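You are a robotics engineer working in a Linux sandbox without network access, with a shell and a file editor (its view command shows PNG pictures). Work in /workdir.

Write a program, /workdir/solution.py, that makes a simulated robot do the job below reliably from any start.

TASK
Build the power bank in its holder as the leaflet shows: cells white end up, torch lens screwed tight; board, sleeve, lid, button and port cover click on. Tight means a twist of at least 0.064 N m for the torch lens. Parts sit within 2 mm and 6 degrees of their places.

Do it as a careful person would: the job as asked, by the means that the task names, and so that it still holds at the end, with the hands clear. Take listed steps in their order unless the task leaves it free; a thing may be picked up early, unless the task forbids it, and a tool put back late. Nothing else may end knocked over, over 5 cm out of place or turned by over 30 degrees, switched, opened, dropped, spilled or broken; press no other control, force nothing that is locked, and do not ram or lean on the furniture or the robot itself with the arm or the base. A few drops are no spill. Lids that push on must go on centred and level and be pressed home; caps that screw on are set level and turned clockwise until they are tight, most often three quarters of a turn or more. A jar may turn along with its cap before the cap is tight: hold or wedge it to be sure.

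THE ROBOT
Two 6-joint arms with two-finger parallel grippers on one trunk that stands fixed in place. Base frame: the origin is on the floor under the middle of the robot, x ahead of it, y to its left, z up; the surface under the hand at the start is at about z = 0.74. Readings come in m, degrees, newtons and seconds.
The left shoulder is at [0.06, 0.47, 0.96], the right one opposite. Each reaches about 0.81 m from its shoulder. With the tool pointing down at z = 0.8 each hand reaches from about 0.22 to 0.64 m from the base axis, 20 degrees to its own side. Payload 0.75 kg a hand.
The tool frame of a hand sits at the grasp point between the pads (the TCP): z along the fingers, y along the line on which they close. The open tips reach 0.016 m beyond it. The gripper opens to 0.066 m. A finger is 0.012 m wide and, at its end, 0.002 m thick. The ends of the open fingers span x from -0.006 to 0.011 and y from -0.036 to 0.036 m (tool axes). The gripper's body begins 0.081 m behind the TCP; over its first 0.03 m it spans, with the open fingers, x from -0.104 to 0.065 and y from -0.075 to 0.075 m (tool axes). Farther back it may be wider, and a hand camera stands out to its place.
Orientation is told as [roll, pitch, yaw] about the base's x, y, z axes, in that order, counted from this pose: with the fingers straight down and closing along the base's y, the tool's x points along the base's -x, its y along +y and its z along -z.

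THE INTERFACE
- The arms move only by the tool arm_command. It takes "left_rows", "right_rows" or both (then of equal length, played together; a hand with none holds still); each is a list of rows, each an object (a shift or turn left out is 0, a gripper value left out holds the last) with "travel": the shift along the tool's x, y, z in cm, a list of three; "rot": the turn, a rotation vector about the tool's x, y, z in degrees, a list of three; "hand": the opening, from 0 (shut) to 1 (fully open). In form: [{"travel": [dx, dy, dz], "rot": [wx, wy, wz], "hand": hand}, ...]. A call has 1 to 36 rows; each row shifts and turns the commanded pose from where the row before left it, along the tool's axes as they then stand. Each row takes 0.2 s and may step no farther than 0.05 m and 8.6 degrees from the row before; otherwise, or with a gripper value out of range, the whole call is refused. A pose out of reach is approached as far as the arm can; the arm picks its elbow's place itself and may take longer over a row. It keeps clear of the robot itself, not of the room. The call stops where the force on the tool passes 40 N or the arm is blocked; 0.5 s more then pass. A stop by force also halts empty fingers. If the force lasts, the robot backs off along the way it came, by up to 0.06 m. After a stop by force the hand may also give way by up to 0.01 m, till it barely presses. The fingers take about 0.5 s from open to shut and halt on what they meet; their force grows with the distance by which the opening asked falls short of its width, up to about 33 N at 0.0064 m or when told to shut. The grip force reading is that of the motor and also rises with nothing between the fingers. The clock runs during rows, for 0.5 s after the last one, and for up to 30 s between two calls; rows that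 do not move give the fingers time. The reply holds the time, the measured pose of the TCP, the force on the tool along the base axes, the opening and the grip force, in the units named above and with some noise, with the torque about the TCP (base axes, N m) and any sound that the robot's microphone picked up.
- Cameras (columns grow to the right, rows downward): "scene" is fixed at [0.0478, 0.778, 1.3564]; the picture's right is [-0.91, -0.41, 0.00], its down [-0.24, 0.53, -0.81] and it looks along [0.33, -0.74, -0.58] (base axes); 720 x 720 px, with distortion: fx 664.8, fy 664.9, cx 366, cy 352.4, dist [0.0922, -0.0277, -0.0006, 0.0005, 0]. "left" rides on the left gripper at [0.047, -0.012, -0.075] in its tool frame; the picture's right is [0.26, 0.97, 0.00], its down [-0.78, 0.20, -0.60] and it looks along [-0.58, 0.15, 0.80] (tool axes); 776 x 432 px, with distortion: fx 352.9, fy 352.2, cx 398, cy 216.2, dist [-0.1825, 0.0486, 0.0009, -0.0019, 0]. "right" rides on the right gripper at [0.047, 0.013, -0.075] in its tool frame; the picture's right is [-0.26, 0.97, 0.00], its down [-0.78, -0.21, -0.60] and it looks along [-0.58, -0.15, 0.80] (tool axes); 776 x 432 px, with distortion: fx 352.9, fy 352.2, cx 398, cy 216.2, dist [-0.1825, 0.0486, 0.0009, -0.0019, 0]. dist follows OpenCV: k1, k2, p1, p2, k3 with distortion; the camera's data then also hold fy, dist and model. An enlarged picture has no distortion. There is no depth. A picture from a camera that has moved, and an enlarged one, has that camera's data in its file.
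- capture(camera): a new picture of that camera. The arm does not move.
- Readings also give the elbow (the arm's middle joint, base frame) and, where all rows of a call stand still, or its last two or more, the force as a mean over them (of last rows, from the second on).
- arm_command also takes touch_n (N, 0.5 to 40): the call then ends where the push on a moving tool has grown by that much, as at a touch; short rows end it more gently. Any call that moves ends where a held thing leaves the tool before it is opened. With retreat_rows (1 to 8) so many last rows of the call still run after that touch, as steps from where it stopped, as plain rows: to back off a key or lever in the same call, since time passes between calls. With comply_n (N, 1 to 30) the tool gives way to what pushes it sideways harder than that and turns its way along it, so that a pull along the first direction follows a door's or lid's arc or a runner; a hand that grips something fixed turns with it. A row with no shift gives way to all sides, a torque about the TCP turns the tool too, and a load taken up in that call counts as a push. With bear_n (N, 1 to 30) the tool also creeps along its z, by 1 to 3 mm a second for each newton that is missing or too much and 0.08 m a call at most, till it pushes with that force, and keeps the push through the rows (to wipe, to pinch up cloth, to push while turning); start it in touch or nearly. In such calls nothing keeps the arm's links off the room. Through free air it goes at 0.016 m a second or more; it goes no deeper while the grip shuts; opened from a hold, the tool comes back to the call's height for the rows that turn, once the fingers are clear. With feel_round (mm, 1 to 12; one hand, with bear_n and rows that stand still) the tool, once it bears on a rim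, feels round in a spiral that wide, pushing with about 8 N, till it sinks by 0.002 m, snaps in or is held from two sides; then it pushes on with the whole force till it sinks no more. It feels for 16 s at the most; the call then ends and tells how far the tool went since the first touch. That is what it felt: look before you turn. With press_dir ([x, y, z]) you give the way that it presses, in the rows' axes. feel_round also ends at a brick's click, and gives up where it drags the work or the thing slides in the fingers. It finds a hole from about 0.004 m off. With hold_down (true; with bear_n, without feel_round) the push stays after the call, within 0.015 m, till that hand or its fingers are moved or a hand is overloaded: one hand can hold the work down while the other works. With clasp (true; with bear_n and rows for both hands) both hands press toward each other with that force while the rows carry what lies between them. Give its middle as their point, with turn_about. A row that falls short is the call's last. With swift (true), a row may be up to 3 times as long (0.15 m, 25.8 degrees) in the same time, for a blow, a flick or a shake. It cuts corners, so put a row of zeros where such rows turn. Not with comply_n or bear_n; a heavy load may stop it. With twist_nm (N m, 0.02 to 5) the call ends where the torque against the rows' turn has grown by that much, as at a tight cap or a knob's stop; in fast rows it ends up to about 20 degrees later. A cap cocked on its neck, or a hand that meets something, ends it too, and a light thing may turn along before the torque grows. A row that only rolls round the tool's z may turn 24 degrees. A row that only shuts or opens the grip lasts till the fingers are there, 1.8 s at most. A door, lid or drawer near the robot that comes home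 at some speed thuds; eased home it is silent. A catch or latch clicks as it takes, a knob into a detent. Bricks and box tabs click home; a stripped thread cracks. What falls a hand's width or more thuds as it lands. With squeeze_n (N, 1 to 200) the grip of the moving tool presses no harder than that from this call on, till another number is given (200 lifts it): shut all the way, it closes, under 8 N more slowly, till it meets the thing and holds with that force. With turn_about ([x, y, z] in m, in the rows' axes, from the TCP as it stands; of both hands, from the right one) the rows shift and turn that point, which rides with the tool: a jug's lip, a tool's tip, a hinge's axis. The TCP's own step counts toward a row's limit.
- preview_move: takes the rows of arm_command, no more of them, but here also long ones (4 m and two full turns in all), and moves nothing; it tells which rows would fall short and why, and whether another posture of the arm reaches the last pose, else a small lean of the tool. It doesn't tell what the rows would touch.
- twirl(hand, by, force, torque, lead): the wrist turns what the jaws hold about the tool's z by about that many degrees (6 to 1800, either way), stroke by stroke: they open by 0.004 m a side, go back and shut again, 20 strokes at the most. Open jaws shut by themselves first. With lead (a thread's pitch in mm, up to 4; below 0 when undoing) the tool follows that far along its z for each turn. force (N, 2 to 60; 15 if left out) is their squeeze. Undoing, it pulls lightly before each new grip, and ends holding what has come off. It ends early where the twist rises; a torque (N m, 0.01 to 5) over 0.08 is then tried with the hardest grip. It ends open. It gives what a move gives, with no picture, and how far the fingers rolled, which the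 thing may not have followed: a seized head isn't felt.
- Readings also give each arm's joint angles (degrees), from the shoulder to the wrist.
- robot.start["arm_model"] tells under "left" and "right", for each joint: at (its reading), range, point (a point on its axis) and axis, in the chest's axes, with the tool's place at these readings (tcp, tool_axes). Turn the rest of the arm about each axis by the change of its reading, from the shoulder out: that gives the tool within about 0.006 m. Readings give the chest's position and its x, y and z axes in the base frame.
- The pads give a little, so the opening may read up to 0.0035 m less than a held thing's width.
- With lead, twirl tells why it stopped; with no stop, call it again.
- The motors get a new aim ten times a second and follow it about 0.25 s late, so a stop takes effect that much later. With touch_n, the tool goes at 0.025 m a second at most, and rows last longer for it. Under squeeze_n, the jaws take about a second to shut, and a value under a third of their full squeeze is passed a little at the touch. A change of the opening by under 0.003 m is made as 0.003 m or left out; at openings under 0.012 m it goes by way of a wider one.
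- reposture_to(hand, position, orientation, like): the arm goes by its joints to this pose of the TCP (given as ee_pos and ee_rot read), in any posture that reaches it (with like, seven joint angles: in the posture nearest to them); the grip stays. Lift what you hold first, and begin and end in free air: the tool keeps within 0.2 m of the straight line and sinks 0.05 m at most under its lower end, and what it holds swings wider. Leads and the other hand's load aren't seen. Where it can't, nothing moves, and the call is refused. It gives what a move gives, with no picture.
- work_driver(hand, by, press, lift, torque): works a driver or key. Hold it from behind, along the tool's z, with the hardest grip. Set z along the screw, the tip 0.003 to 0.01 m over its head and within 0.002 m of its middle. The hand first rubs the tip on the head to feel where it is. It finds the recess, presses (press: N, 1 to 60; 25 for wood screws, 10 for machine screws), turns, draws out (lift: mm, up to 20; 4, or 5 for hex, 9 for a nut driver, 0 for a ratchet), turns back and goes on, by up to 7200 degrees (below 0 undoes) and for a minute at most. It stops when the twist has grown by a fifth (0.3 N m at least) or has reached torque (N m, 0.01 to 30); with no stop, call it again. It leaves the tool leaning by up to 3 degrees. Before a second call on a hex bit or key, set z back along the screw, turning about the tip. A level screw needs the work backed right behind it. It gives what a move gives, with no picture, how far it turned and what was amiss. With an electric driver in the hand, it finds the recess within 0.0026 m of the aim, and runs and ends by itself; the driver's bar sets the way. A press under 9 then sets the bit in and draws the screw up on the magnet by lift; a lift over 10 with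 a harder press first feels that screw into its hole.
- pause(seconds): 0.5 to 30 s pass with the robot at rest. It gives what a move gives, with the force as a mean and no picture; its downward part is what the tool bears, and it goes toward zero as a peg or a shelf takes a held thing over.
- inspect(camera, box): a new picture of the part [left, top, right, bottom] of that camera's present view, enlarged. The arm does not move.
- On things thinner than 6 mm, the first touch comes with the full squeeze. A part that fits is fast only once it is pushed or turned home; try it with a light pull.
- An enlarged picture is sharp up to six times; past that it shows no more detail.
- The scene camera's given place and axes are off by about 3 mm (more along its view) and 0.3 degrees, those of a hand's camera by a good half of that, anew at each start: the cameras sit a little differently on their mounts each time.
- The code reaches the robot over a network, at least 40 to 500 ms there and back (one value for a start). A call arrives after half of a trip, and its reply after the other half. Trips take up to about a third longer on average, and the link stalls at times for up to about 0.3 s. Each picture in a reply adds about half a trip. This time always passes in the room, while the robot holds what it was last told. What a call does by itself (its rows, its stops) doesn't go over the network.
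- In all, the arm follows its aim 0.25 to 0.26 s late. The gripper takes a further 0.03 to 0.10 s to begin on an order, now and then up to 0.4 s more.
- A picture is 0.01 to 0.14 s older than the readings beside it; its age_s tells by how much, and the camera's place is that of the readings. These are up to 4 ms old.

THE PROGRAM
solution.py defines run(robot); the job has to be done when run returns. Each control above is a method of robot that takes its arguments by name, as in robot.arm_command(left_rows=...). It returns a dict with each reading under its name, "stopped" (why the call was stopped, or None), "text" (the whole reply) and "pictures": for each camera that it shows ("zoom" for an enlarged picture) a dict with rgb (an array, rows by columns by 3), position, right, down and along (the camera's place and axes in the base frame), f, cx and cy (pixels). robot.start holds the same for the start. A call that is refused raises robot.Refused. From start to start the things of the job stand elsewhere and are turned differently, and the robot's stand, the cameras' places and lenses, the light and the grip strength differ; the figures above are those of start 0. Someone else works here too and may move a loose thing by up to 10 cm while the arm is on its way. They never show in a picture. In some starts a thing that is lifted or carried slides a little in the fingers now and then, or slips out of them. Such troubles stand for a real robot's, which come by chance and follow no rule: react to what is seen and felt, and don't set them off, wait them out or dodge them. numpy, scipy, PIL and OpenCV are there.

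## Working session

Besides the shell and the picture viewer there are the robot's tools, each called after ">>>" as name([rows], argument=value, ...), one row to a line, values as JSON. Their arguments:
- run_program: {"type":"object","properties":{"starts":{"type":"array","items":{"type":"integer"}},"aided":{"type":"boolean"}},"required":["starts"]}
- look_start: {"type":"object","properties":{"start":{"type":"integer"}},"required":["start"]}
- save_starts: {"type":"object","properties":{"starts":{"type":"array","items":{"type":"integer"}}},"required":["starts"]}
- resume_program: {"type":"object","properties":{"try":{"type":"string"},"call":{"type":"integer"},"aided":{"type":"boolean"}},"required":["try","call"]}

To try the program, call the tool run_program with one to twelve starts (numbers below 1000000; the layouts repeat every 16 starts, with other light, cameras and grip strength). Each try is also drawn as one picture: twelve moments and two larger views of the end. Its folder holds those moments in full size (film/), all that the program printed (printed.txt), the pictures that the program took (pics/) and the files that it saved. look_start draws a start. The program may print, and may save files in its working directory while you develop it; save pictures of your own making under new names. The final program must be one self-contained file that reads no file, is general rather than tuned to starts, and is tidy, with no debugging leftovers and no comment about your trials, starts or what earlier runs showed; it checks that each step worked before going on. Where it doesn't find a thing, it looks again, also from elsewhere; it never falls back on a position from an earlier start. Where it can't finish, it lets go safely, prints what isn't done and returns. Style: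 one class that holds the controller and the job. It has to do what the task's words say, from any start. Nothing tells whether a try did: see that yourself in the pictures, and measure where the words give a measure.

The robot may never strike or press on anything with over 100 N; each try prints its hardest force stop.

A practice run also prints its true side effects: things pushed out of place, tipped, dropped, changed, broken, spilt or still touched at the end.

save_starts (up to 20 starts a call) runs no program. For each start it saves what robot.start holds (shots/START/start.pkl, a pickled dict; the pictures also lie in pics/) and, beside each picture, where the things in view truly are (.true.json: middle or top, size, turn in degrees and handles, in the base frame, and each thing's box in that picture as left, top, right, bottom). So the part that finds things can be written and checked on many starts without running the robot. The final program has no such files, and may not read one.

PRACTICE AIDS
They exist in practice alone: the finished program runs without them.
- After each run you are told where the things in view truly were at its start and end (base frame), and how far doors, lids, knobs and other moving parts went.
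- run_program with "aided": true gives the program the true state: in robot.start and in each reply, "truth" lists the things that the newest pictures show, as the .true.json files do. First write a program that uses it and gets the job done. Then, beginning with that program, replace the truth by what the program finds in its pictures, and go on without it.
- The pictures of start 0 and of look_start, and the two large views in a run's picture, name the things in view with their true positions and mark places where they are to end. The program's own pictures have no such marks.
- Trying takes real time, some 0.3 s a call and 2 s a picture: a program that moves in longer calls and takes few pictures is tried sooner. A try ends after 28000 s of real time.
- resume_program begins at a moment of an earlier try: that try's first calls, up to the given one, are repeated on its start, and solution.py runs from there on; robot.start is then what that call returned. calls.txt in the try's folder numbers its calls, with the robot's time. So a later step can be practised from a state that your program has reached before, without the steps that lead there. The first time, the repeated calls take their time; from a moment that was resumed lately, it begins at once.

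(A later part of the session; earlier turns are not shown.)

>>> run_program(starts=[196,197,198,199,200,201,202,203,204,205,206,207])

```text
start 196: the program ran to its end; ended at 1647 s after 809 calls; force stops 0; side effects: none; picture: runs/046_start196/film.png
truly, at the start (base frame, m): blue contact plate middle [0.377, -0.16, 0.752], turned -89.0 degrees; deep cell frame middle [0.424, -0.013, 0.752], turned 133.0 degrees; round cell middle [0.579, 0.263, 0.776], turned -91.0 degrees; round cell middle [0.579, 0.227, 0.776], turned -91.0 degrees; round cell middle [0.578, 0.191, 0.776], turned -91.0 degrees; round cell middle [0.578, 0.155, 0.776], turned -91.0 degrees; round cell middle [0.599, 0.055, 0.772], turned -38.0 degrees; round cell middle [0.393, 0.201, 0.772], turned -138.0 degrees; round cell middle [0.363, 0.247, 0.772], turned -24.0 degrees; round cell middle [0.54, 0.191, 0.776], turned -91.0 degrees; round cell middle [0.54, 0.155, 0.776], turned -91.0 degrees; round cell middle [0.469, 0.124, 0.772], turned 18.0 degrees; shallow cell frame middle [0.408, -0.366, 0.746], turned 68.0 degrees; red contact plate middle [0.465, -0.159, 0.756], turned -89.0 degrees; charger board middle [0.711, -0.322, 0.747], turned 72.0 degrees; power bank sleeve middle [0.574, -0.345, 0.781], turned -95.0 degrees
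truly, at the end (base frame, m): power bank sleeve middle [0.528, 0.0, 0.793], turned -90.0 degrees; power bank lid middle [0.528, 0.0, 0.839], turned -90.0 degrees; power button middle [0.528, 0.012, 0.844], turned 4.0 degrees; port cover middle [0.527, -0.035, 0.844], turned 89.0 degrees; torch lens middle [0.528, 0.038, 0.85], turned 52.0 degrees; mended phone middle [0.428, -0.535, 0.748], turned -86.0 degrees; display rest middle [0.488, 0.46, 0.745], turned -90.0 degrees; cracked display middle [0.543, 0.498, 0.753], turned -90.0 degrees; return box left front ear middle [0.429, -0.625, 0.741], turned to -0.0 degrees (shut 90.0, open 0.0); travel charger middle [0.558, -0.535, 0.751], turned -98.0 degrees; plate rest middle [0.465, -0.159, 0.745], turned -89.0 degrees; return box left side middle [0.516, -0.625, 0.741], turned to 0.0 degrees (shut 90.0, open 0.0); cell rack middle [0.549, 0.197, 0.749], turned -93.0 degrees; return box inner wall middle [0.378, -0.76, 0.741], turned to -0.0 degrees (shut 90.0, open 0.0); return box left back ear middle [0.601, -0.625, 0.741], turned to 0.0 degrees (shut 90.0, open 0.0); return box wall top middle [0.404, -0.76, 0.741], turned to -0.0 degrees (shut 90.0, open 0.0)
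truly, parts that move: return box left front ear turns from 90 (shut) to 0 (open) degrees: -0 at the start, -0 to -0 on the way, -0 at the end; return box left side turns from 90 (shut) to 0 (open) degrees: 0 at the start, 0 to 0 on the way, 0 at the end; return box inner wall turns from 90 (shut) to 0 (open) degrees: -0 at the start, -0 to -0 on the way, -0 at the end; return box left back ear turns from 90 (shut) to 0 (open) degrees: 0 at the start, 0 to 0 on the way, 0 at the end; return box wall top turns from 90 (shut) to 0 (open) degrees: -0 at the start, -0 to -0 on the way, -0 at the end
Trying again: the cell slipped in the fingers.
Trying again: the cell slipped in the fingers.
The power bank is built.

start 197: the program ran to its end; ended at 1401 s after 843 calls; force stops 0; side effects: none; picture: runs/046_start197/film.png
truly, at the start (base frame, m): blue contact plate middle [0.38, -0.025, 0.752], turned -93.0 degrees; deep cell frame middle [0.435, 0.125, 0.752], turned -90.0 degrees; round cell middle [0.56, 0.421, 0.776], turned -88.0 degrees; round cell middle [0.561, 0.385, 0.776], turned -88.0 degrees; round cell middle [0.562, 0.349, 0.776], turned -88.0 degrees; round cell middle [0.611, 0.321, 0.772], turned -161.0 degrees; round cell middle [0.601, 0.208, 0.772], turned -85.0 degrees; round cell middle [0.464, 0.314, 0.772], turned -121.0 degrees; round cell middle [0.36, 0.28, 0.772], turned -112.0 degrees; round cell middle [0.524, 0.348, 0.776], turned -88.0 degrees; round cell middle [0.525, 0.312, 0.776], turned -88.0 degrees; round cell middle [0.442, 0.229, 0.772], turned 80.0 degrees; shallow cell frame middle [0.408, -0.186, 0.746], turned -120.0 degrees; red contact plate middle [0.468, -0.03, 0.756], turned -93.0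 degrees; charger board middle [0.59, 0.11, 0.747], turned 84.0 degrees; power bank sleeve middle [0.679, -0.2, 0.781], turned -161.0 degrees
truly, at the end (base frame, m): power bank sleeve middle [0.528, 0.15, 0.793], turned 90.0 degrees; power bank lid middle [0.528, 0.15, 0.839], turned -90.0 degrees; power button middle [0.528, 0.162, 0.844], turned 138.0 degrees; port cover middle [0.528, 0.115, 0.844], turned 90.0 degrees; torch lens middle [0.528, 0.188, 0.85], turned -111.0 degrees; mended phone middle [0.428, -0.385, 0.748], turned -86.0 degrees; return box left front ear middle [0.429, -0.475, 0.741], turned to -0.0 degrees (shut 90.0, open 0.0); return box inner wall middle [0.378, -0.61, 0.741], turned to -0.0 degrees (shut 90.0, open 0.0); return box left side middle [0.516, -0.475, 0.741], turned to 0.0 degrees (shut 90.0, open 0.0); cell rack middle [0.535, 0.349, 0.749], turned -89.0 degrees; return box wall top middle [0.404, -0.61, 0.741], turned to -0.0 degrees (shut 90.0, open 0.0); return box front wall middle [0.431, -0.61, 0.741], turned to -0.0 degrees (shut 90.0, open 0.0); travel charger middle [0.558, -0.385, 0.751], turned -98.0 degrees; display rest middle [0.488, 0.61, 0.745], turned -90.0 degrees; return box middle [0.516, -0.61, 0.741], turned -90.0 degrees; return box left back ear middle [0.601, -0.475, 0.741], turned to 0.0 degrees (shut 90.0, open 0.0)
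truly, parts that move: return box left front ear turns from 90 (shut) to 0 (open) degrees: -0 at the start, -0 to -0 on the way, -0 at the end; return box inner wall turns from 90 (shut) to 0 (open) degrees: -0 at the start, -0 to -0 on the way, -0 at the end; return box left side turns from 90 (shut) to 0 (open) degrees: 0 at the start, 0 to 0 on the way, 0 at the end; return box wall top turns from 90 (shut) to 0 (open) degrees: -0 at the start, -0 to -0 on the way, -0 at the end; return box front wall turns from 90 (shut) to 0 (open) degrees: -0 at the start, -0 to -0 on the way, -0 at the end; return box left back ear turns from 90 (shut) to 0 (open) degrees: 0 at the start, 0 to 0 on the way, 0 at the end
Trying again: the lid slipped in the fingers.
Trying again: the lid slipped in the fingers.
The power bank is built.

start 198: the program ran to its end; ended at 1349 s after 799 calls; force stops 0; side effects: none; picture: runs/046_start198/film.png
truly, at the start (base frame, m): blue contact plate middle [0.358, -0.076, 0.752], turned -86.0 degrees; deep cell frame middle [0.37, 0.14, 0.752], turned 28.0 degrees; round cell middle [0.5, 0.37, 0.776], turned -93.0 degrees; round cell middle [0.498, 0.334, 0.776], turned -93.0 degrees; round cell middle [0.496, 0.298, 0.776], turned -93.0 degrees; round cell middle [0.558, 0.23, 0.772], turned -78.0 degrees; round cell middle [0.546, 0.173, 0.772], turned 139.0 degrees; round cell middle [0.485, 0.427, 0.772], turned -19.0 degrees; round cell middle [0.321, 0.256, 0.772], turned 12.0 degrees; round cell middle [0.458, 0.301, 0.776], turned -93.0 degrees; round cell middle [0.456, 0.265, 0.776], turned -93.0 degrees; round cell middle [0.345, 0.061, 0.772], turned -179.0 degrees; shallow cell frame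 middle [0.372, -0.229, 0.746], turned 18.0 degrees; red contact plate middle [0.445, -0.07, 0.756], turned -86.0 degrees; charger board middle [0.533, -0.064, 0.754], turned -86.0 degrees; power bank sleeve middle [0.622, -0.255, 0.781], turned 105.0 degrees
truly, at the end (base frame, m): power bank sleeve middle [0.478, 0.1, 0.793], turned 90.0 degrees; power bank lid middle [0.478, 0.1, 0.839], turned -90.0 degrees; power button middle [0.478, 0.112, 0.844], turned 116.0 degrees; port cover middle [0.478, 0.065, 0.844], turned 90.0 degrees; torch lens middle [0.478, 0.138, 0.85], turned -90.0 degrees; mended phone middle [0.378, -0.435, 0.748], turned -86.0 degrees; return box left front ear middle [0.379, -0.525, 0.741], turned to -0.0 degrees (shut 90.0, open 0.0); travel charger middle [0.508, -0.435, 0.751], turned -98.0 degrees; cell rack middle [0.468, 0.301, 0.749], turned -94.0 degrees; return box left side middle [0.466, -0.525, 0.741], turned to 0.0 degrees (shut 90.0, open 0.0); display rest middle [0.438, 0.56, 0.745], turned -90.0 degrees; cracked display middle [0.493, 0.598, 0.753], turned -90.0 degrees; return box inner wall middle [0.328, -0.66, 0.741], turned to -0.0 degrees (shut 90.0, open 0.0); return box wall top middle [0.354, -0.66, 0.741], turned to -0.0 degrees (shut 90.0, open 0.0); return box left back ear middle [0.551, -0.525, 0.741], turned to 0.0 degrees (shut 90.0, open 0.0); return box front wall middle [0.381, -0.66, 0.741], turned to -0.0 degrees (shut 90.0, open 0.0)
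truly, parts that move: return box left front ear turns from 90 (shut) to 0 (open) degrees: -0 at the start, -0 to -0 on the way, -0 at the end; return box left side turns from 90 (shut) to 0 (open) degrees: 0 at the start, 0 to 0 on the way, 0 at the end; return box inner wall turns from 90 (shut) to 0 (open) degrees: -0 at the start, -0 to -0 on the way, -0 at the end; return box wall top turns from 90 (shut) to 0 (open) degrees: -0 at the start, -0 to -0 on the way, -0 at the end; return box left back ear turns from 90 (shut) to 0 (open) degrees: 0 at the start, 0 to 0 on the way, 0 at the end; return box front wall turns from 90 (shut) to 0 (open) degrees: -0 at the start, -0 to -0 on the way, -0 at the end
Trying again: the cover is held too askew to reach its place.
The power bank is built.

start 199: the program ran to its end; ended at 2800 s after 1691 calls; force stops 2, the hardest at 43 N; side effects: none; picture: runs/046_start199/film.png
truly, at the start (base frame, m): blue contact plate middle [0.456, -0.14, 0.752], turned -90.0 degrees; deep cell frame middle [0.469, 0.1, 0.752], turned -29.0 degrees; round cell middle [0.607, 0.327, 0.776], turned -90.0 degrees; round cell middle [0.607, 0.291, 0.776], turned -90.0 degrees; round cell middle [0.607, 0.255, 0.776], turned -90.0 degrees; round cell middle [0.607, 0.219, 0.776], turned -90.0 degrees; round cell middle [0.659, 0.185, 0.772], turned -157.0 degrees; round cell middle [0.493, 0.254, 0.772], turned -18.0 degrees; round cell middle [0.569, 0.291, 0.776], turned -90.0 degrees; round cell middle [0.569, 0.255, 0.776], turned -90.0 degrees; round cell middle [0.569, 0.219, 0.776], turned -90.0 degrees; round cell middle [0.569, 0.183, 0.776], turned -90.0 degrees; shallow cell frame middle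 [0.452, -0.376, 0.746], turned 133.0 degrees; red contact plate middle [0.544, -0.14, 0.756], turned -90.0 degrees; charger board middle [0.632, -0.14, 0.754], turned -90.0 degrees; power bank sleeve middle [0.579, -0.298, 0.781], turned 176.0 degrees
truly, at the end (base frame, m): power bank sleeve middle [0.578, 0.05, 0.793], turned 90.0 degrees; power bank lid middle [0.578, 0.05, 0.839], turned -90.0 degrees; power button middle [0.578, 0.062, 0.844], turned -71.0 degrees; port cover middle [0.578, 0.015, 0.844], turned 90.0 degrees; torch lens middle [0.578, 0.088, 0.85], turned 104.0 degrees; mended phone middle [0.478, -0.485, 0.748], turned -86.0 degrees; return box left front ear middle [0.479, -0.575, 0.741], turned to -0.0 degrees (shut 90.0, open 0.0); display rest middle [0.538, 0.51, 0.745], turned -90.0 degrees; travel charger middle [0.608, -0.485, 0.751], turned -98.0 degrees; cell rack middle [0.579, 0.259, 0.749], turned -91.0 degrees; return box left side middle [0.566, -0.575, 0.741], turned to 0.0 degrees (shut 90.0, open 0.0); return box inner wall middle [0.428, -0.71, 0.741], turned to -0.0 degrees (shut 90.0, open 0.0); return box wall top middle [0.454, -0.71, 0.741], turned to -0.0 degrees (shut 90.0, open 0.0); return box front wall middle [0.481, -0.71, 0.741], turned to -0.0 degrees (shut 90.0, open 0.0); plate rest middle [0.544, -0.14, 0.745], turned -90.0 degrees
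truly, parts that move: return box left front ear turns from 90 (shut) to 0 (open) degrees: -0 at the start, -0 to -0 on the way, -0 at the end; return box left side turns from 90 (shut) to 0 (open) degrees: 0 at the start, 0 to 0 on the way, 0 at the end; return box inner wall turns from 90 (shut) to 0 (open) degrees: -0 at the start, -0 to -0 on the way, -0 at the end; return box wall top turns from 90 (shut) to 0 (open) degrees: -0 at the start, -0 to -0 on the way, -0 at the end; return box front wall turns from 90 (shut) to 0 (open) degrees: -0 at the start, -0 to -0 on the way, -0 at the end
Trying again: the cell slipped in the fingers.
Trying again: the board isn't where it should be.
Trying again: the lid slipped in the fingers.
Trying again: the lid isn't where it should be.
Trying again: the lid doesn't go on.
While putting it aside: the left hand is blocked.
Trying again: the lid isn't where it should be.
Trying again: the lid isn't where it should be.
Trying again: the lid isn't where it should be.
Trying again: the lid isn't where it should be.
The power bank is built.

start 200: the program ran to its end; ended at 1398 s after 748 calls; force stops 0; side effects: none; picture: runs/046_start200/film.png
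truly, at the start (base frame, m): blue contact plate middle [0.34, -0.206, 0.752], turned -90.0 degrees; deep cell frame middle [0.386, -0.053, 0.752], turned -120.0 degrees; round cell middle [0.572, 0.223, 0.772], turned -5.0 degrees; round cell middle [0.471, 0.164, 0.776], turned -89.0 degrees; round cell middle [0.472, 0.128, 0.776], turned -89.0 degrees; round cell middle [0.472, 0.092, 0.776], turned -89.0 degrees; round cell middle [0.547, 0.092, 0.772], turned 13.0 degrees; round cell middle [0.304, 0.239, 0.772], turned 127.0 degrees; round cell middle [0.404, 0.164, 0.772], turned -21.0 degrees; round cell middle [0.434, 0.127, 0.776], turned -89.0 degrees; round cell middle [0.434, 0.091, 0.776], turned -89.0 degrees; round cell middle [0.435, 0.055, 0.776], turned -89.0 degrees; shallow cell frame middle [0.329, -0.371, 0.746], turned 61.0 degrees; red contact plate middle [0.428, -0.207, 0.756], turned -90.0 degrees; charger board middle [0.516, -0.207, 0.754], turned -90.0 degrees; power bank sleeve middle [0.619, -0.44, 0.781], turned 61.0 degrees
truly, at the end (base frame, m): power bank sleeve middle [0.478, -0.05, 0.793], turned 90.0 degrees; power bank lid middle [0.478, -0.05, 0.839], turned -90.0 degrees; power button middle [0.478, -0.038, 0.844], turned -67.0 degrees; port cover middle [0.478, -0.085, 0.844], turned 90.0 degrees; torch lens middle [0.478, -0.012, 0.85], turned 122.0 degrees; display rest middle [0.438, 0.41, 0.745], turned -90.0 degrees; keypad middle [0.443, 0.57, 0.771], turned -90.0 degrees; cracked display middle [0.493, 0.448, 0.753], turned -90.0 degrees; mended phone middle [0.378, -0.585, 0.748], turned -86.0 degrees; front cover middle [0.468, 0.57, 0.768], turned -90.0 degrees; new display middle [0.489, 0.57, 0.768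], turned -90.0 degrees; display bezel middle [0.493, 0.57, 0.769], turned -90.0 degrees; plate rest middle [0.428, -0.207, 0.745], turned -90.0 degrees; travel charger middle [0.508, -0.585, 0.751], turned -98.0 degrees; return box left front ear middle [0.379, -0.675, 0.741], turned to -0.0 degrees (shut 90.0, open 0.0); return box left side middle [0.466, -0.675, 0.741], turned to 0.0 degrees (shut 90.0, open 0.0)
truly, parts that move: return box left front ear turns from 90 (shut) to 0 (open) degrees: -0 at the start, -0 to -0 on the way, -0 at the end; return box left side turns from 90 (shut) to 0 (open) degrees: 0 at the start, 0 to 0 on the way, 0 at the end
The power bank is built.

start 201: the program ran to its end; ended at 755 s after 462 calls; force stops 0; side effects: pb cell on the floor; picture: runs/046_start201/film.png
truly, at the start (base frame, m): blue contact plate middle [0.35, -0.075, 0.752], turned -90.0 degrees; deep cell frame middle [0.299, 0.122, 0.752], turned -91.0 degrees; round cell middle [0.502, 0.377, 0.776], turned -91.0 degrees; round cell middle [0.501, 0.341, 0.776], turned -91.0 degrees; round cell middle [0.5, 0.305, 0.776], turned -91.0 degrees; round cell middle [0.55, 0.268, 0.772], turned 168.0 degrees; round cell middle [0.557, 0.089, 0.772], turned 131.0 degrees; round cell middle [0.327, 0.446, 0.772], turned -178.0 degrees; round cell middle [0.384, 0.224, 0.772], turned -102.0 degrees; round cell middle [0.462, 0.306, 0.776], turned -91.0 degrees; round cell middle [0.462, 0.27, 0.776], turned -91.0 degrees; round cell middle [0.375, 0.103, 0.772], turned -36.0 degrees; shallow cell frame middle [0.42, -0.243, 0.746], turned 161.0 degrees; red contact plate middle [0.438, -0.075, 0.756], turned -90.0 degrees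; charger board middle [0.556, -0.192, 0.747], turned 20.0 degrees; power bank sleeve middle [0.64, -0.272, 0.781], turned -178.0 degrees
truly, at the end (base frame, m): deep cell frame middle [0.477, 0.101, 0.762], turned -90.0 degrees; round cell middle [0.467, 0.08, 0.783], turned -93.0 degrees; round cell middle [0.488, 0.143, 0.783], turned 124.0 degrees; round cell middle [0.488, 0.059, 0.783], turned 124.0 degrees; round cell middle [0.467, 0.059, 0.783], turned -76.0 degrees; round cell middle [0.488, 0.122, 0.783], turned -120.0 degrees; shallow cell frame middle [0.42, -0.243, 0.746], turned 161.0 degrees; red contact plate middle [0.438, -0.075, 0.756], turned -90.0 degrees; charger board middle [0.556, -0.192, 0.747], turned 20.0 degrees; power bank sleeve middle [0.64, -0.272, 0.781], turned -178.0 degrees; power bank lid middle [0.405, -0.353, 0.751], turned 170.0 degrees; port cover middle [0.361, 0.306, 0.744], turned -101.0 degrees; torch lens middle [0.371, 0.444, 0.746], turned 157.0 degrees; mended phone middle [0.378, -0.435, 0.748], turned -86.0 degrees; return box left front ear middle [0.379, -0.525, 0.741], turned to -0.0 degrees (shut 90.0, open 0.0); cell rack middle [0.475, 0.307, 0.749], turned -92.0 degrees
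truly, parts that move: return box left front ear turns from 90 (shut) to 0 (open) degrees: -0 at the start, -0 to -0 on the way, -0 at the end
Trying again: the cell slipped in the fingers.
Giving up: the cell is nowhere to be seen. Not fitted: cell, shallow, red, board, sleeve, lid, lens, cover, button.

start 202: the program ran to its end; ended at 1522 s after 857 calls; force stops 0; side effects: none; picture: runs/046_start202/film.png
truly, at the start (base frame, m): blue contact plate middle [0.455, -0.047, 0.752], turned -89.0 degrees; deep cell frame middle [0.473, 0.113, 0.752], turned -102.0 degrees; round cell middle [0.647, 0.409, 0.776], turned -107.0 degrees; round cell middle [0.636, 0.374, 0.776], turned -107.0 degrees; round cell middle [0.626, 0.34, 0.776], turned -107.0 degrees; round cell middle [0.615, 0.305, 0.776], turned -107.0 degrees; round cell middle [0.632, 0.205, 0.772], turned -122.0 degrees; round cell middle [0.505, 0.386, 0.772], turned 137.0 degrees; round cell middle [0.482, 0.241, 0.772], turned 146.0 degrees; round cell middle [0.589, 0.351, 0.776], turned -107.0 degrees; round cell middle [0.579, 0.317, 0.776], turned -107.0 degrees; round cell middle [0.463, 0.198, 0.772], turned -92.0 degrees; shallow cell frame middle [0.457, -0.241, 0.746], turned 160.0 degrees; red contact plate middle [0.543, -0.046, 0.756], turned -89.0 degrees; charger board middle [0.631, -0.045, 0.754], turned -89.0 degrees; power bank sleeve middle [0.666, -0.252, 0.781], turned 15.0 degrees
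truly, at the end (base frame, m): power bank sleeve middle [0.578, 0.1, 0.793], turned -90.0 degrees; power bank lid middle [0.578, 0.1, 0.839], turned -90.0 degrees; power button middle [0.578, 0.112, 0.844], turned 63.0 degrees; port cover middle [0.577, 0.065, 0.844], turned -91.0 degrees; torch lens middle [0.578, 0.138, 0.85], turned -60.0 degrees; mended phone middle [0.478, -0.435, 0.748], turned -86.0 degrees; return box left front ear middle [0.479, -0.525, 0.741], turned to -0.0 degrees (shut 90.0, open 0.0); display rest middle [0.538, 0.56, 0.745], turned -90.0 degrees; return box left side middle [0.566, -0.525, 0.741], turned to 0.0 degrees (shut 90.0, open 0.0); return box inner wall middle [0.428, -0.66, 0.741], turned to -0.0 degrees (shut 90.0, open 0.0); cell rack middle [0.595, 0.349, 0.749], turned -108.0 degrees; travel charger middle [0.608, -0.435, 0.751], turned -98.0 degrees; return box wall top middle [0.454, -0.66, 0.741], turned to -0.0 degrees (shut 90.0, open 0.0); return box front wall middle [0.481, -0.66, 0.741], turned to -0.0 degrees (shut 90.0, open 0.0); cracked display middle [0.593, 0.598, 0.753], turned -90.0 degrees; return box left back ear middle [0.651, -0.525, 0.741], turned to 0.0 degrees (shut 90.0, open 0.0)
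truly, parts that move: return box left front ear turns from 90 (shut) to 0 (open) degrees: -0 at the start, -0 to -0 on the way, -0 at the end; return box left side turns from 90 (shut) to 0 (open) degrees: 0 at the start, 0 to 0 on the way, 0 at the end; return box inner wall turns from 90 (shut) to 0 (open) degrees: -0 at the start, -0 to -0 on the way, -0 at the end; return box wall top turns from 90 (shut) to 0 (open) degrees: -0 at the start, -0 to -0 on the way, -0 at the end; return box front wall turns from 90 (shut) to 0 (open) degrees: -0 at the start, -0 to -0 on the way, -0 at the end; return box left back ear turns from 90 (shut) to 0 (open) degrees: 0 at the start, 0 to 0 on the way, 0 at the end
Trying again: the shallow isn't where it should be.
The power bank is built.

start 203: the program ran to its end; ended at 1774 s after 980 calls; force stops 0; side effects: none; picture: runs/046_start203/film.png
truly, at the start (base frame, m): blue contact plate middle [0.45, -0.025, 0.752], turned -90.0 degrees; deep cell frame middle [0.489, 0.168, 0.752], turned 115.0 degrees; round cell middle [0.645, 0.394, 0.776], turned -104.0 degrees; round cell middle [0.637, 0.359, 0.776], turned -104.0 degrees; round cell middle [0.628, 0.324, 0.776], turned -104.0 degrees; round cell middle [0.619, 0.289, 0.776], turned -104.0 degrees; round cell middle [0.61, 0.254, 0.776], turned -104.0 degrees; round cell middle [0.499, 0.491, 0.772], turned -122.0 degrees; round cell middle [0.458, 0.315, 0.772], turned -57.0 degrees; round cell middle [0.591, 0.334, 0.776], turned -104.0 degrees; round cell middle [0.582, 0.299, 0.776], turned -104.0 degrees; round cell middle [0.573, 0.264, 0.776], turned -104.0 degrees; shallow cell frame middle [0.452, -0.274, 0.746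], turned -62.0 degrees; red contact plate middle [0.538, -0.025, 0.756], turned -90.0 degrees; charger board middle [0.44, -0.149, 0.747], turned -60.0 degrees; power bank sleeve middle [0.719, -0.163, 0.781], turned -177.0 degrees
truly, at the end (base frame, m): power bank sleeve middle [0.578, 0.15, 0.793], turned -90.0 degrees; power bank lid middle [0.578, 0.15, 0.839], turned -90.0 degrees; power button middle [0.578, 0.162, 0.844], turned -140.0 degrees; port cover middle [0.578, 0.115, 0.844], turned 90.0 degrees; torch lens middle [0.578, 0.188, 0.85], turned -91.0 degrees; mended phone middle [0.478, -0.385, 0.748], turned -86.0 degrees; return box left front ear middle [0.479, -0.475, 0.741], turned to -0.0 degrees (shut 90.0, open 0.0); return box inner wall middle [0.428, -0.61, 0.741], turned to -0.0 degrees (shut 90.0, open 0.0); return box wall top middle [0.454, -0.61, 0.741], turned to -0.0 degrees (shut 90.0, open 0.0); return box front wall middle [0.481, -0.61, 0.741], turned to -0.0 degrees (shut 90.0, open 0.0); return box left side middle [0.566, -0.475, 0.741], turned to 0.0 degrees (shut 90.0, open 0.0); cell rack middle [0.593, 0.334, 0.749], turned -109.0 degrees; travel charger middle [0.608, -0.385, 0.751], turned -98.0 degrees; display rest middle [0.538, 0.61, 0.745], turned -90.0 degrees; return box middle [0.566, -0.61, 0.741], turned -90.0 degrees; return box left back ear middle [0.651, -0.475, 0.741], turned to 0.0 degrees (shut 90.0, open 0.0)
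truly, parts that move: return box left front ear turns from 90 (shut) to 0 (open) degrees: -0 at the start, -0 to -0 on the way, -0 at the end; return box inner wall turns from 90 (shut) to 0 (open) degrees: -0 at the start, -0 to -0 on the way, -0 at the end; return box wall top turns from 90 (shut) to 0 (open) degrees: -0 at the start, -0 to -0 on the way, -0 at the end; return box front wall turns from 90 (shut) to 0 (open) degrees: -0 at the start, -0 to -0 on the way, -0 at the end; return box left side turns from 90 (shut) to 0 (open) degrees: 0 at the start, 0 to 0 on the way, 0 at the end; return box left back ear turns from 90 (shut) to 0 (open) degrees: 0 at the start, 0 to 0 on the way, 0 at the end
Trying again: the cell slipped in the fingers.
Trying again: the cell slipped in the fingers.
Trying again: the cell slipped in the fingers.
Trying again: the sleeve slipped in the fingers.
Trying again: the button slipped in the fingers.
The power bank is built.

start 204: the program ran to its end; ended at 1615 s after 832 calls; force stops 0; side effects: none; picture: runs/046_start204/film.png
truly, at the start (base frame, m): blue contact plate middle [0.35, -0.075, 0.752], turned -90.0 degrees; deep cell frame middle [0.363, 0.085, 0.752], turned 92.0 degrees; round cell middle [0.507, 0.377, 0.776], turned -90.0 degrees; round cell middle [0.507, 0.341, 0.776], turned -90.0 degrees; round cell middle [0.507, 0.305, 0.776], turned -90.0 degrees; round cell middle [0.558, 0.243, 0.772], turned 38.0 degrees; round cell middle [0.554, 0.074, 0.772], turned 131.0 degrees; round cell middle [0.377, 0.257, 0.772], turned -137.0 degrees; round cell middle [0.469, 0.341, 0.776], turned -90.0 degrees; round cell middle [0.469, 0.305, 0.776], turned -90.0 degrees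; round cell middle [0.469, 0.269, 0.776], turned -90.0 degrees; round cell middle [0.369, 0.193, 0.772], turned 174.0 degrees; shallow cell frame middle [0.35, -0.225, 0.746], turned 85.0 degrees; red contact plate middle [0.438, -0.075, 0.756], turned -90.0 degrees; charger board middle [0.526, -0.075, 0.754], turned -90.0 degrees; power bank sleeve middle [0.636, -0.215, 0.781], turned 119.0 degrees
truly, at the end (base frame, m): power bank sleeve middle [0.478, 0.1, 0.793], turned 90.0 degrees; power bank lid middle [0.478, 0.1, 0.839], turned -90.0 degrees; power button middle [0.478, 0.112, 0.844], turned -153.0 degrees; port cover middle [0.478, 0.065, 0.844], turned -90.0 degrees; torch lens middle [0.478, 0.138, 0.85], turned -128.0 degrees; mended phone middle [0.378, -0.435, 0.748], turned -86.0 degrees; return box left front ear middle [0.379, -0.525, 0.741], turned to -0.0 degrees (shut 90.0, open 0.0); travel charger middle [0.508, -0.435, 0.751], turned -98.0 degrees; cell rack middle [0.479, 0.308, 0.749], turned -90.0 degrees; return box left side middle [0.466, -0.525, 0.741], turned to 0.0 degrees (shut 90.0, open 0.0); return box inner wall middle [0.328, -0.66, 0.741], turned to -0.0 degrees (shut 90.0, open 0.0); return box wall top middle [0.354, -0.66, 0.741], turned to -0.0 degrees (shut 90.0, open 0.0); return box front wall middle [0.381, -0.66, 0.741], turned to -0.0 degrees (shut 90.0, open 0.0); return box middle [0.466, -0.66, 0.741], turned -90.0 degrees; front cover middle [0.468, 0.72, 0.768], turned -90.0 degrees; return box left lid wing middle [0.634, -0.536, 0.741], turned to 0.0 degrees (shut 90.0, open 0.0)
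truly, parts that move: return box left front ear turns from 90 (shut) to 0 (open) degrees: -0 at the start, -0 to -0 on the way, -0 at the end; return box left side turns from 90 (shut) to 0 (open) degrees: 0 at the start, 0 to 0 on the way, 0 at the end; return box inner wall turns from 90 (shut) to 0 (open) degrees: -0 at the start, -0 to -0 on the way, -0 at the end; return box wall top turns from 90 (shut) to 0 (open) degrees: -0 at the start, -0 to -0 on the way, -0 at the end; return box front wall turns from 90 (shut) to 0 (open) degrees: -0 at the start, -0 to -0 on the way, -0 at the end; return box left lid wing turns from 90 (shut) to 0 (open) degrees: 0 at the start, 0 to 0 on the way, 0 at the end
Trying again: the sleeve isn't where it should be.
Trying again: the cover isn't where it should be.
The power bank is built.

start 205: the program ran to its end; ended at 1438 s after 877 calls; force stops 0; side effects: none; picture: runs/046_start205/film.png
truly, at the start (base frame, m): blue contact plate middle [0.278, -0.002, 0.752], turned -92.0 degrees; deep cell frame middle [0.297, 0.143, 0.752], turned 23.0 degrees; round cell middle [0.48, 0.477, 0.772], turned 162.0 degrees; round cell middle [0.457, 0.391, 0.776], turned -90.0 degrees; round cell middle [0.457, 0.355, 0.776], turned -90.0 degrees; round cell middle [0.457, 0.319, 0.776], turned -90.0 degrees; round cell middle [0.345, 0.284, 0.772], turned 148.0 degrees; round cell middle [0.263, 0.381, 0.772], turned 139.0 degrees; round cell middle [0.271, 0.321, 0.772], turned -167.0 degrees; round cell middle [0.296, 0.257, 0.772], turned 140.0 degrees; round cell middle [0.419, 0.319, 0.776], turned -90.0 degrees; round cell middle [0.419, 0.283, 0.776], turned -90.0 degrees; shallow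 cell frame middle [0.31, -0.151, 0.746], turned 158.0 degrees; red contact plate middle [0.366, -0.005, 0.756], turned -92.0 degrees; charger board middle [0.431, 0.007, 0.752], turned -98.0 degrees; power bank sleeve middle [0.478, -0.246, 0.781], turned -138.0 degrees
truly, at the end (base frame, m): power bank sleeve middle [0.428, 0.15, 0.793], turned -90.0 degrees; power bank lid middle [0.428, 0.15, 0.839], turned -90.0 degrees; power button middle [0.428, 0.162, 0.844], turned 57.0 degrees; port cover middle [0.428, 0.115, 0.844], turned -90.0 degrees; torch lens middle [0.428, 0.188, 0.85], turned -77.0 degrees; mended phone middle [0.328, -0.385, 0.748], turned -86.0 degrees; return box left front ear middle [0.329, -0.475, 0.741], turned to -0.0 degrees (shut 90.0, open 0.0); cell rack middle [0.429, 0.357, 0.749], turned -91.0 degrees; return box left side middle [0.416, -0.475, 0.741], turned to 0.0 degrees (shut 90.0, open 0.0); travel charger middle [0.458, -0.385, 0.751], turned -98.0 degrees; return box left back ear middle [0.501, -0.475, 0.741], turned to 0.0 degrees (shut 90.0, open 0.0); return box front wall middle [0.331, -0.61, 0.741], turned to -0.0 degrees (shut 90.0, open 0.0); return box wall top middle [0.304, -0.61, 0.741], turned to -0.0 degrees (shut 90.0, open 0.0); display rest middle [0.388, 0.61, 0.745], turned -90.0 degrees; return box inner wall middle [0.278, -0.61, 0.741], turned to -0.0 degrees (shut 90.0, open 0.0); return box middle [0.416, -0.61, 0.741], turned -90.0 degrees
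truly, parts that move: return box left front ear turns from 90 (shut) to 0 (open) degrees: -0 at the start, -0 to -0 on the way, -0 at the end; return box left side turns from 90 (shut) to 0 (open) degrees: 0 at the start, 0 to 0 on the way, 0 at the end; return box left back ear turns from 90 (shut) to 0 (open) degrees: 0 at the start, 0 to 0 on the way, 0 at the end; return box front wall turns from 90 (shut) to 0 (open) degrees: -0 at the start, -0 to -0 on the way, -0 at the end; return box wall top turns from 90 (shut) to 0 (open) degrees: -0 at the start, -0 to -0 on the way, -0 at the end; return box inner wall turns from 90 (shut) to 0 (open) degrees: -0 at the start, -0 to -0 on the way, -0 at the end
Trying again: the cell slipped in the fingers.
The power bank is built.

start 206: the program ran to its end; ended at 1447 s after 723 calls; force stops 0; side effects: none; picture: runs/046_start206/film.png
truly, at the start (base frame, m): blue contact plate middle [0.28, -0.102, 0.752], turned -91.0 degrees; deep cell frame middle [0.285, 0.243, 0.752], turned -163.0 degrees; round cell middle [0.457, 0.327, 0.776], turned -90.0 degrees; round cell middle [0.457, 0.291, 0.776], turned -90.0 degrees; round cell middle [0.457, 0.255, 0.776], turned -90.0 degrees; round cell middle [0.512, 0.205, 0.772], turned 58.0 degrees; round cell middle [0.498, 0.003, 0.772], turned -147.0 degrees; round cell middle [0.328, 0.357, 0.772], turned 7.0 degrees; round cell middle [0.373, 0.242, 0.772], turned -110.0 degrees; round cell middle [0.419, 0.255, 0.776], turned -90.0 degrees; round cell middle [0.419, 0.219, 0.776], turned -90.0 degrees; round cell middle [0.291, 0.104, 0.772], turned 172.0 degrees; shallow cell frame middle [0.301, -0.257, 0.746], turned 158.0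 degrees; red contact plate middle [0.368, -0.104, 0.756], turned -91.0 degrees; charger board middle [0.456, -0.106, 0.754], turned -91.0 degrees; power bank sleeve middle [0.571, -0.291, 0.781], turned -78.0 degrees
truly, at the end (base frame, m): power bank sleeve middle [0.428, 0.05, 0.793], turned -90.0 degrees; power bank lid middle [0.428, 0.05, 0.839], turned -90.0 degrees; power button middle [0.428, 0.062, 0.844], turned 158.0 degrees; port cover middle [0.428, 0.015, 0.844], turned -90.0 degrees; torch lens middle [0.428, 0.088, 0.85], turned -164.0 degrees; mended phone middle [0.328, -0.485, 0.748], turned -86.0 degrees; display rest middle [0.388, 0.51, 0.745], turned -90.0 degrees; travel charger middle [0.458, -0.485, 0.751], turned -98.0 degrees; cracked display middle [0.443, 0.548, 0.753], turned -90.0 degrees; return box left front ear middle [0.329, -0.575, 0.741], turned to -0.0 degrees (shut 90.0, open 0.0); cell rack middle [0.43, 0.258, 0.749], turned -90.0 degrees; return box left side middle [0.416, -0.575, 0.741], turned to 0.0 degrees (shut 90.0, open 0.0); keypad middle [0.393, 0.67, 0.771], turned -90.0 degrees; return box left back ear middle [0.501, -0.575, 0.741], turned to 0.0 degrees (shut 90.0, open 0.0); front cover middle [0.418, 0.67, 0.768], turned -90.0 degrees; new display middle [0.439, 0.67, 0.768], turned -90.0 degrees
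truly, parts that move: return box left front ear turns from 90 (shut) to 0 (open) degrees: -0 at the start, -0 to -0 on the way, -0 at the end; return box left side turns from 90 (shut) to 0 (open) degrees: 0 at the start, 0 to 0 on the way, 0 at the end; return box left back ear turns from 90 (shut) to 0 (open) degrees: 0 at the start, 0 to 0 on the way, 0 at the end
Trying again: the cell slipped in the fingers.
The power bank is built.

start 207: the program ran to its end; ended at 1322 s after 746 calls; force stops 0; side effects: none; picture: runs/046_start207/film.png
truly, at the start (base frame, m): blue contact plate middle [0.399, -0.13, 0.752], turned -91.0 degrees; deep cell frame middle [0.422, 0.188, 0.752], turned 167.0 degrees; round cell middle [0.461, 0.324, 0.772], turned 37.0 degrees; round cell middle [0.557, 0.291, 0.776], turned -90.0 degrees; round cell middle [0.557, 0.255, 0.776], turned -90.0 degrees; round cell middle [0.557, 0.219, 0.776], turned -90.0 degrees; round cell middle [0.602, 0.141, 0.772], turned 113.0 degrees; round cell middle [0.622, 0.375, 0.772], turned 106.0 degrees; round cell middle [0.519, 0.291, 0.776], turned -90.0 degrees; round cell middle [0.519, 0.255, 0.776], turned -90.0 degrees; round cell middle [0.519, 0.219, 0.776], turned -90.0 degrees; round cell middle [0.41, 0.045, 0.772], turned 83.0 degrees; shallow cell frame middle [0.362, -0.275, 0.746], turned -90.0 degrees; red contact plate middle [0.487, -0.131, 0.756], turned -91.0 degrees; charger board middle [0.683, -0.339, 0.747], turned 77.0 degrees; power bank sleeve middle [0.568, -0.309, 0.781], turned -81.0 degrees
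truly, at the end (base frame, m): power bank sleeve middle [0.528, 0.05, 0.793], turned -90.0 degrees; power bank lid middle [0.528, 0.05, 0.839], turned -90.0 degrees; power button middle [0.528, 0.062, 0.844], turned 149.0 degrees; port cover middle [0.528, 0.015, 0.844], turned -89.0 degrees; torch lens middle [0.528, 0.088, 0.85], turned 95.0 degrees; mended phone middle [0.428, -0.485, 0.748], turned -86.0 degrees; display rest middle [0.488, 0.51, 0.745], turned -90.0 degrees; return box left front ear middle [0.429, -0.575, 0.741], turned to -0.0 degrees (shut 90.0, open 0.0); travel charger middle [0.558, -0.485, 0.751], turned -98.0 degrees; cell rack middle [0.533, 0.257, 0.749], turned -91.0 degrees; return box left side middle [0.516, -0.575, 0.741], turned to 0.0 degrees (shut 90.0, open 0.0); return box inner wall middle [0.378, -0.71, 0.741], turned to -0.0 degrees (shut 90.0, open 0.0); return box wall top middle [0.404, -0.71, 0.741], turned to -0.0 degrees (shut 90.0, open 0.0); return box front wall middle [0.431, -0.71, 0.741], turned to -0.0 degrees (shut 90.0, open 0.0); plate rest middle [0.487, -0.131, 0.745], turned -91.0 degrees; return box left back ear middle [0.601, -0.575, 0.741], turned to 0.0 degrees (shut 90.0, open 0.0)
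truly, parts that move: return box left front ear turns from 90 (shut) to 0 (open) degrees: -0 at the start, -0 to -0 on the way, -0 at the end; return box left side turns from 90 (shut) to 0 (open) degrees: 0 at the start, 0 to 0 on the way, 0 at the end; return box inner wall turns from 90 (shut) to 0 (open) degrees: -0 at the start, -0 to -0 on the way, -0 at the end; return box wall top turns from 90 (shut) to 0 (open) degrees: -0 at the start, -0 to -0 on the way, -0 at the end; return box front wall turns from 90 (shut) to 0 (open) degrees: -0 at the start, -0 to -0 on the way, -0 at the end; return box left back ear turns from 90 (shut) to 0 (open) degrees: 0 at the start, 0 to 0 on the way, 0 at the end
The power bank is built.
```

View /workdir/runs/046_start201/film.png

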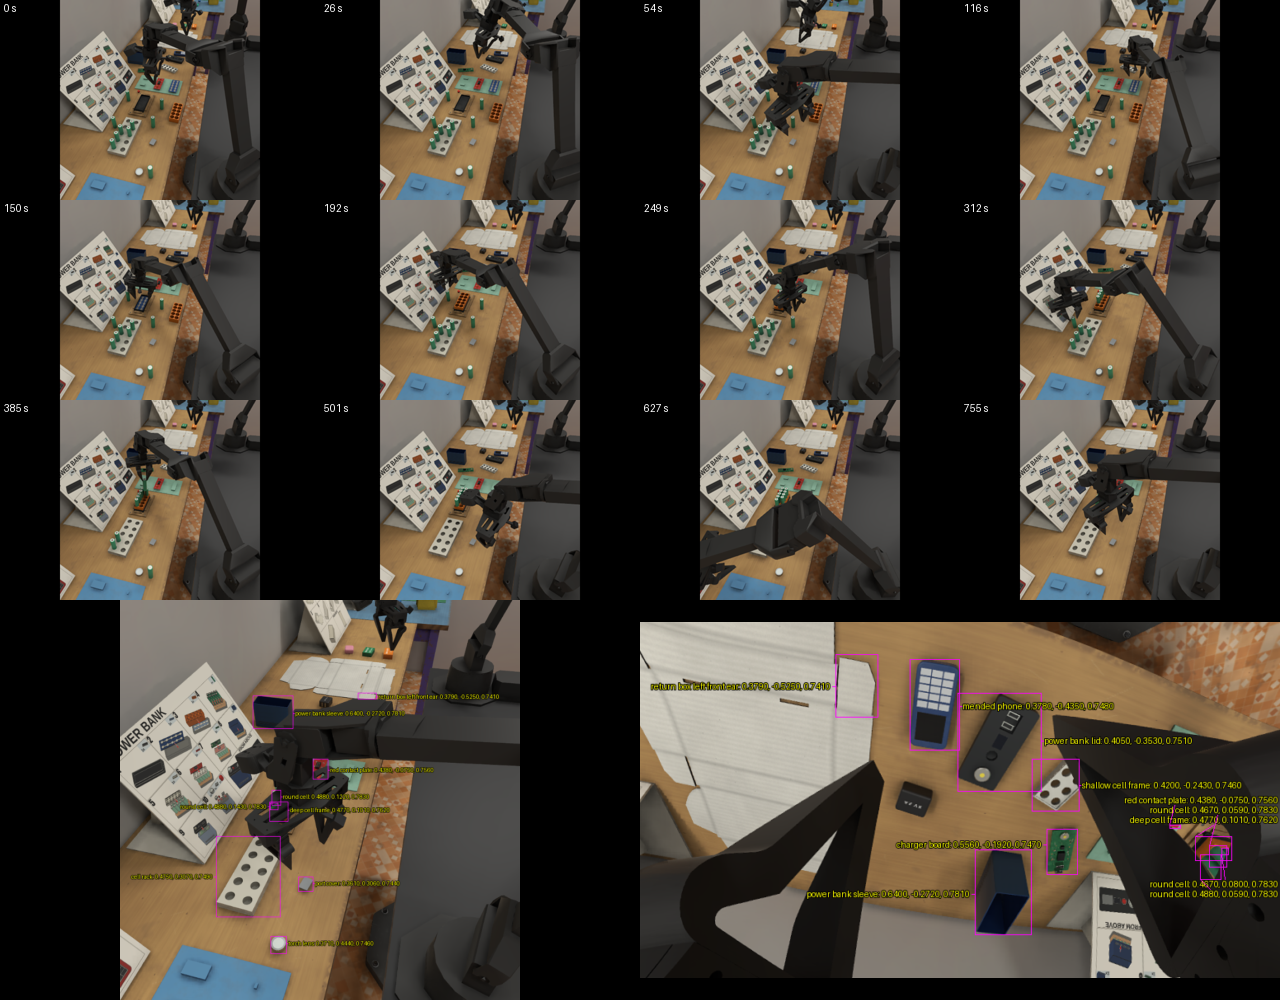

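View /workdir/runs/046_start199/film.png

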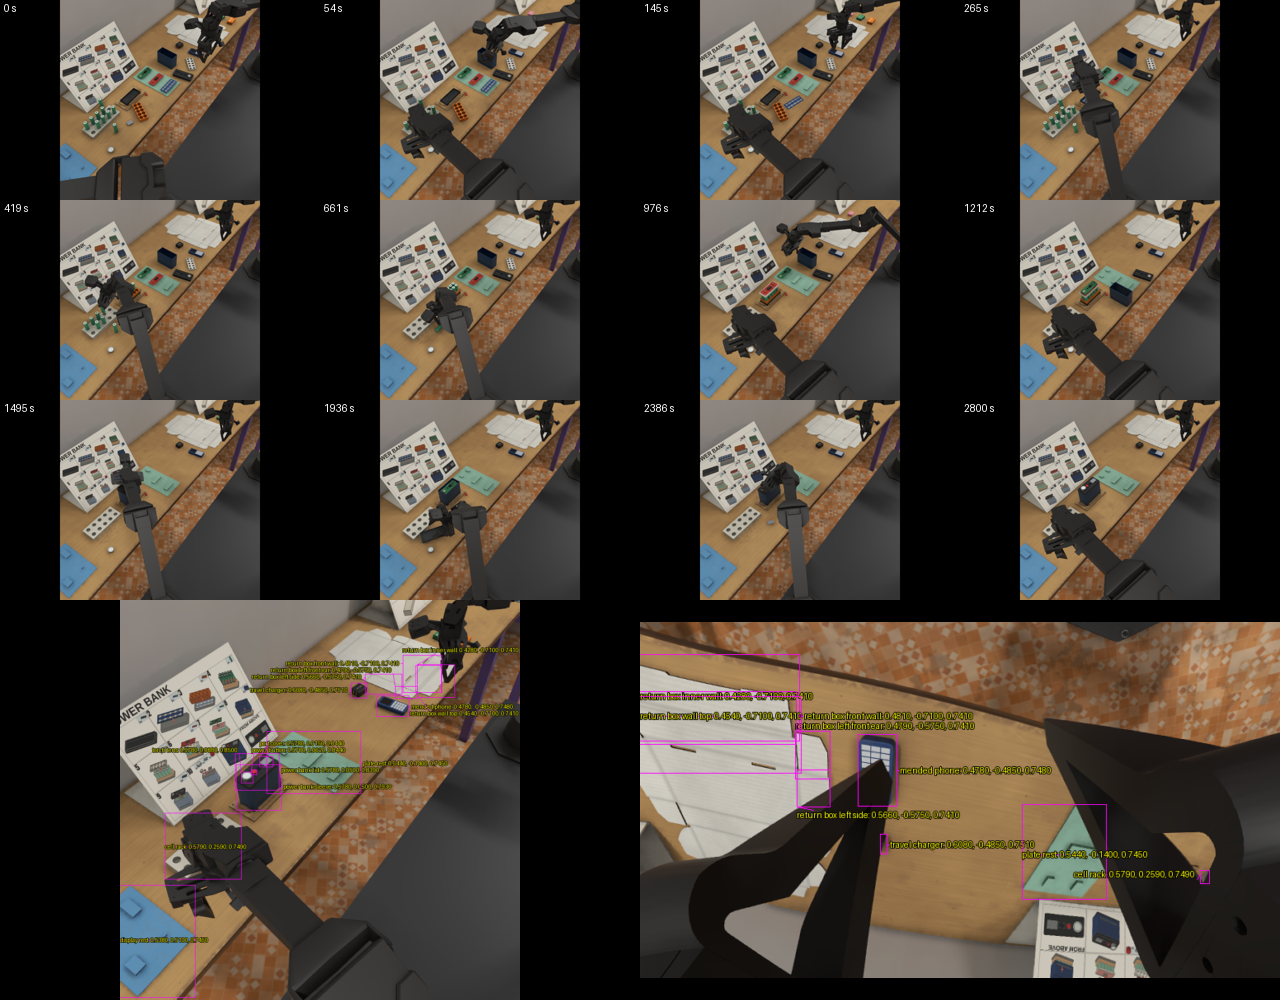

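```bash
cd /workdir && md5sum solution.py runs/046_start207/solution.py; grep -nE "open\(|pickle|truth|\.save|imwrite" solution.py; cat runs/046_start*/printed.txt | grep -c slipped; grep -l slipped runs/046_start*/printed.txt | wc -l
```

```text
5f672725be90a04bef50d3f14865bf12  solution.py
5f672725be90a04bef50d3f14865bf12  runs/046_start207/solution.py
14
7
```

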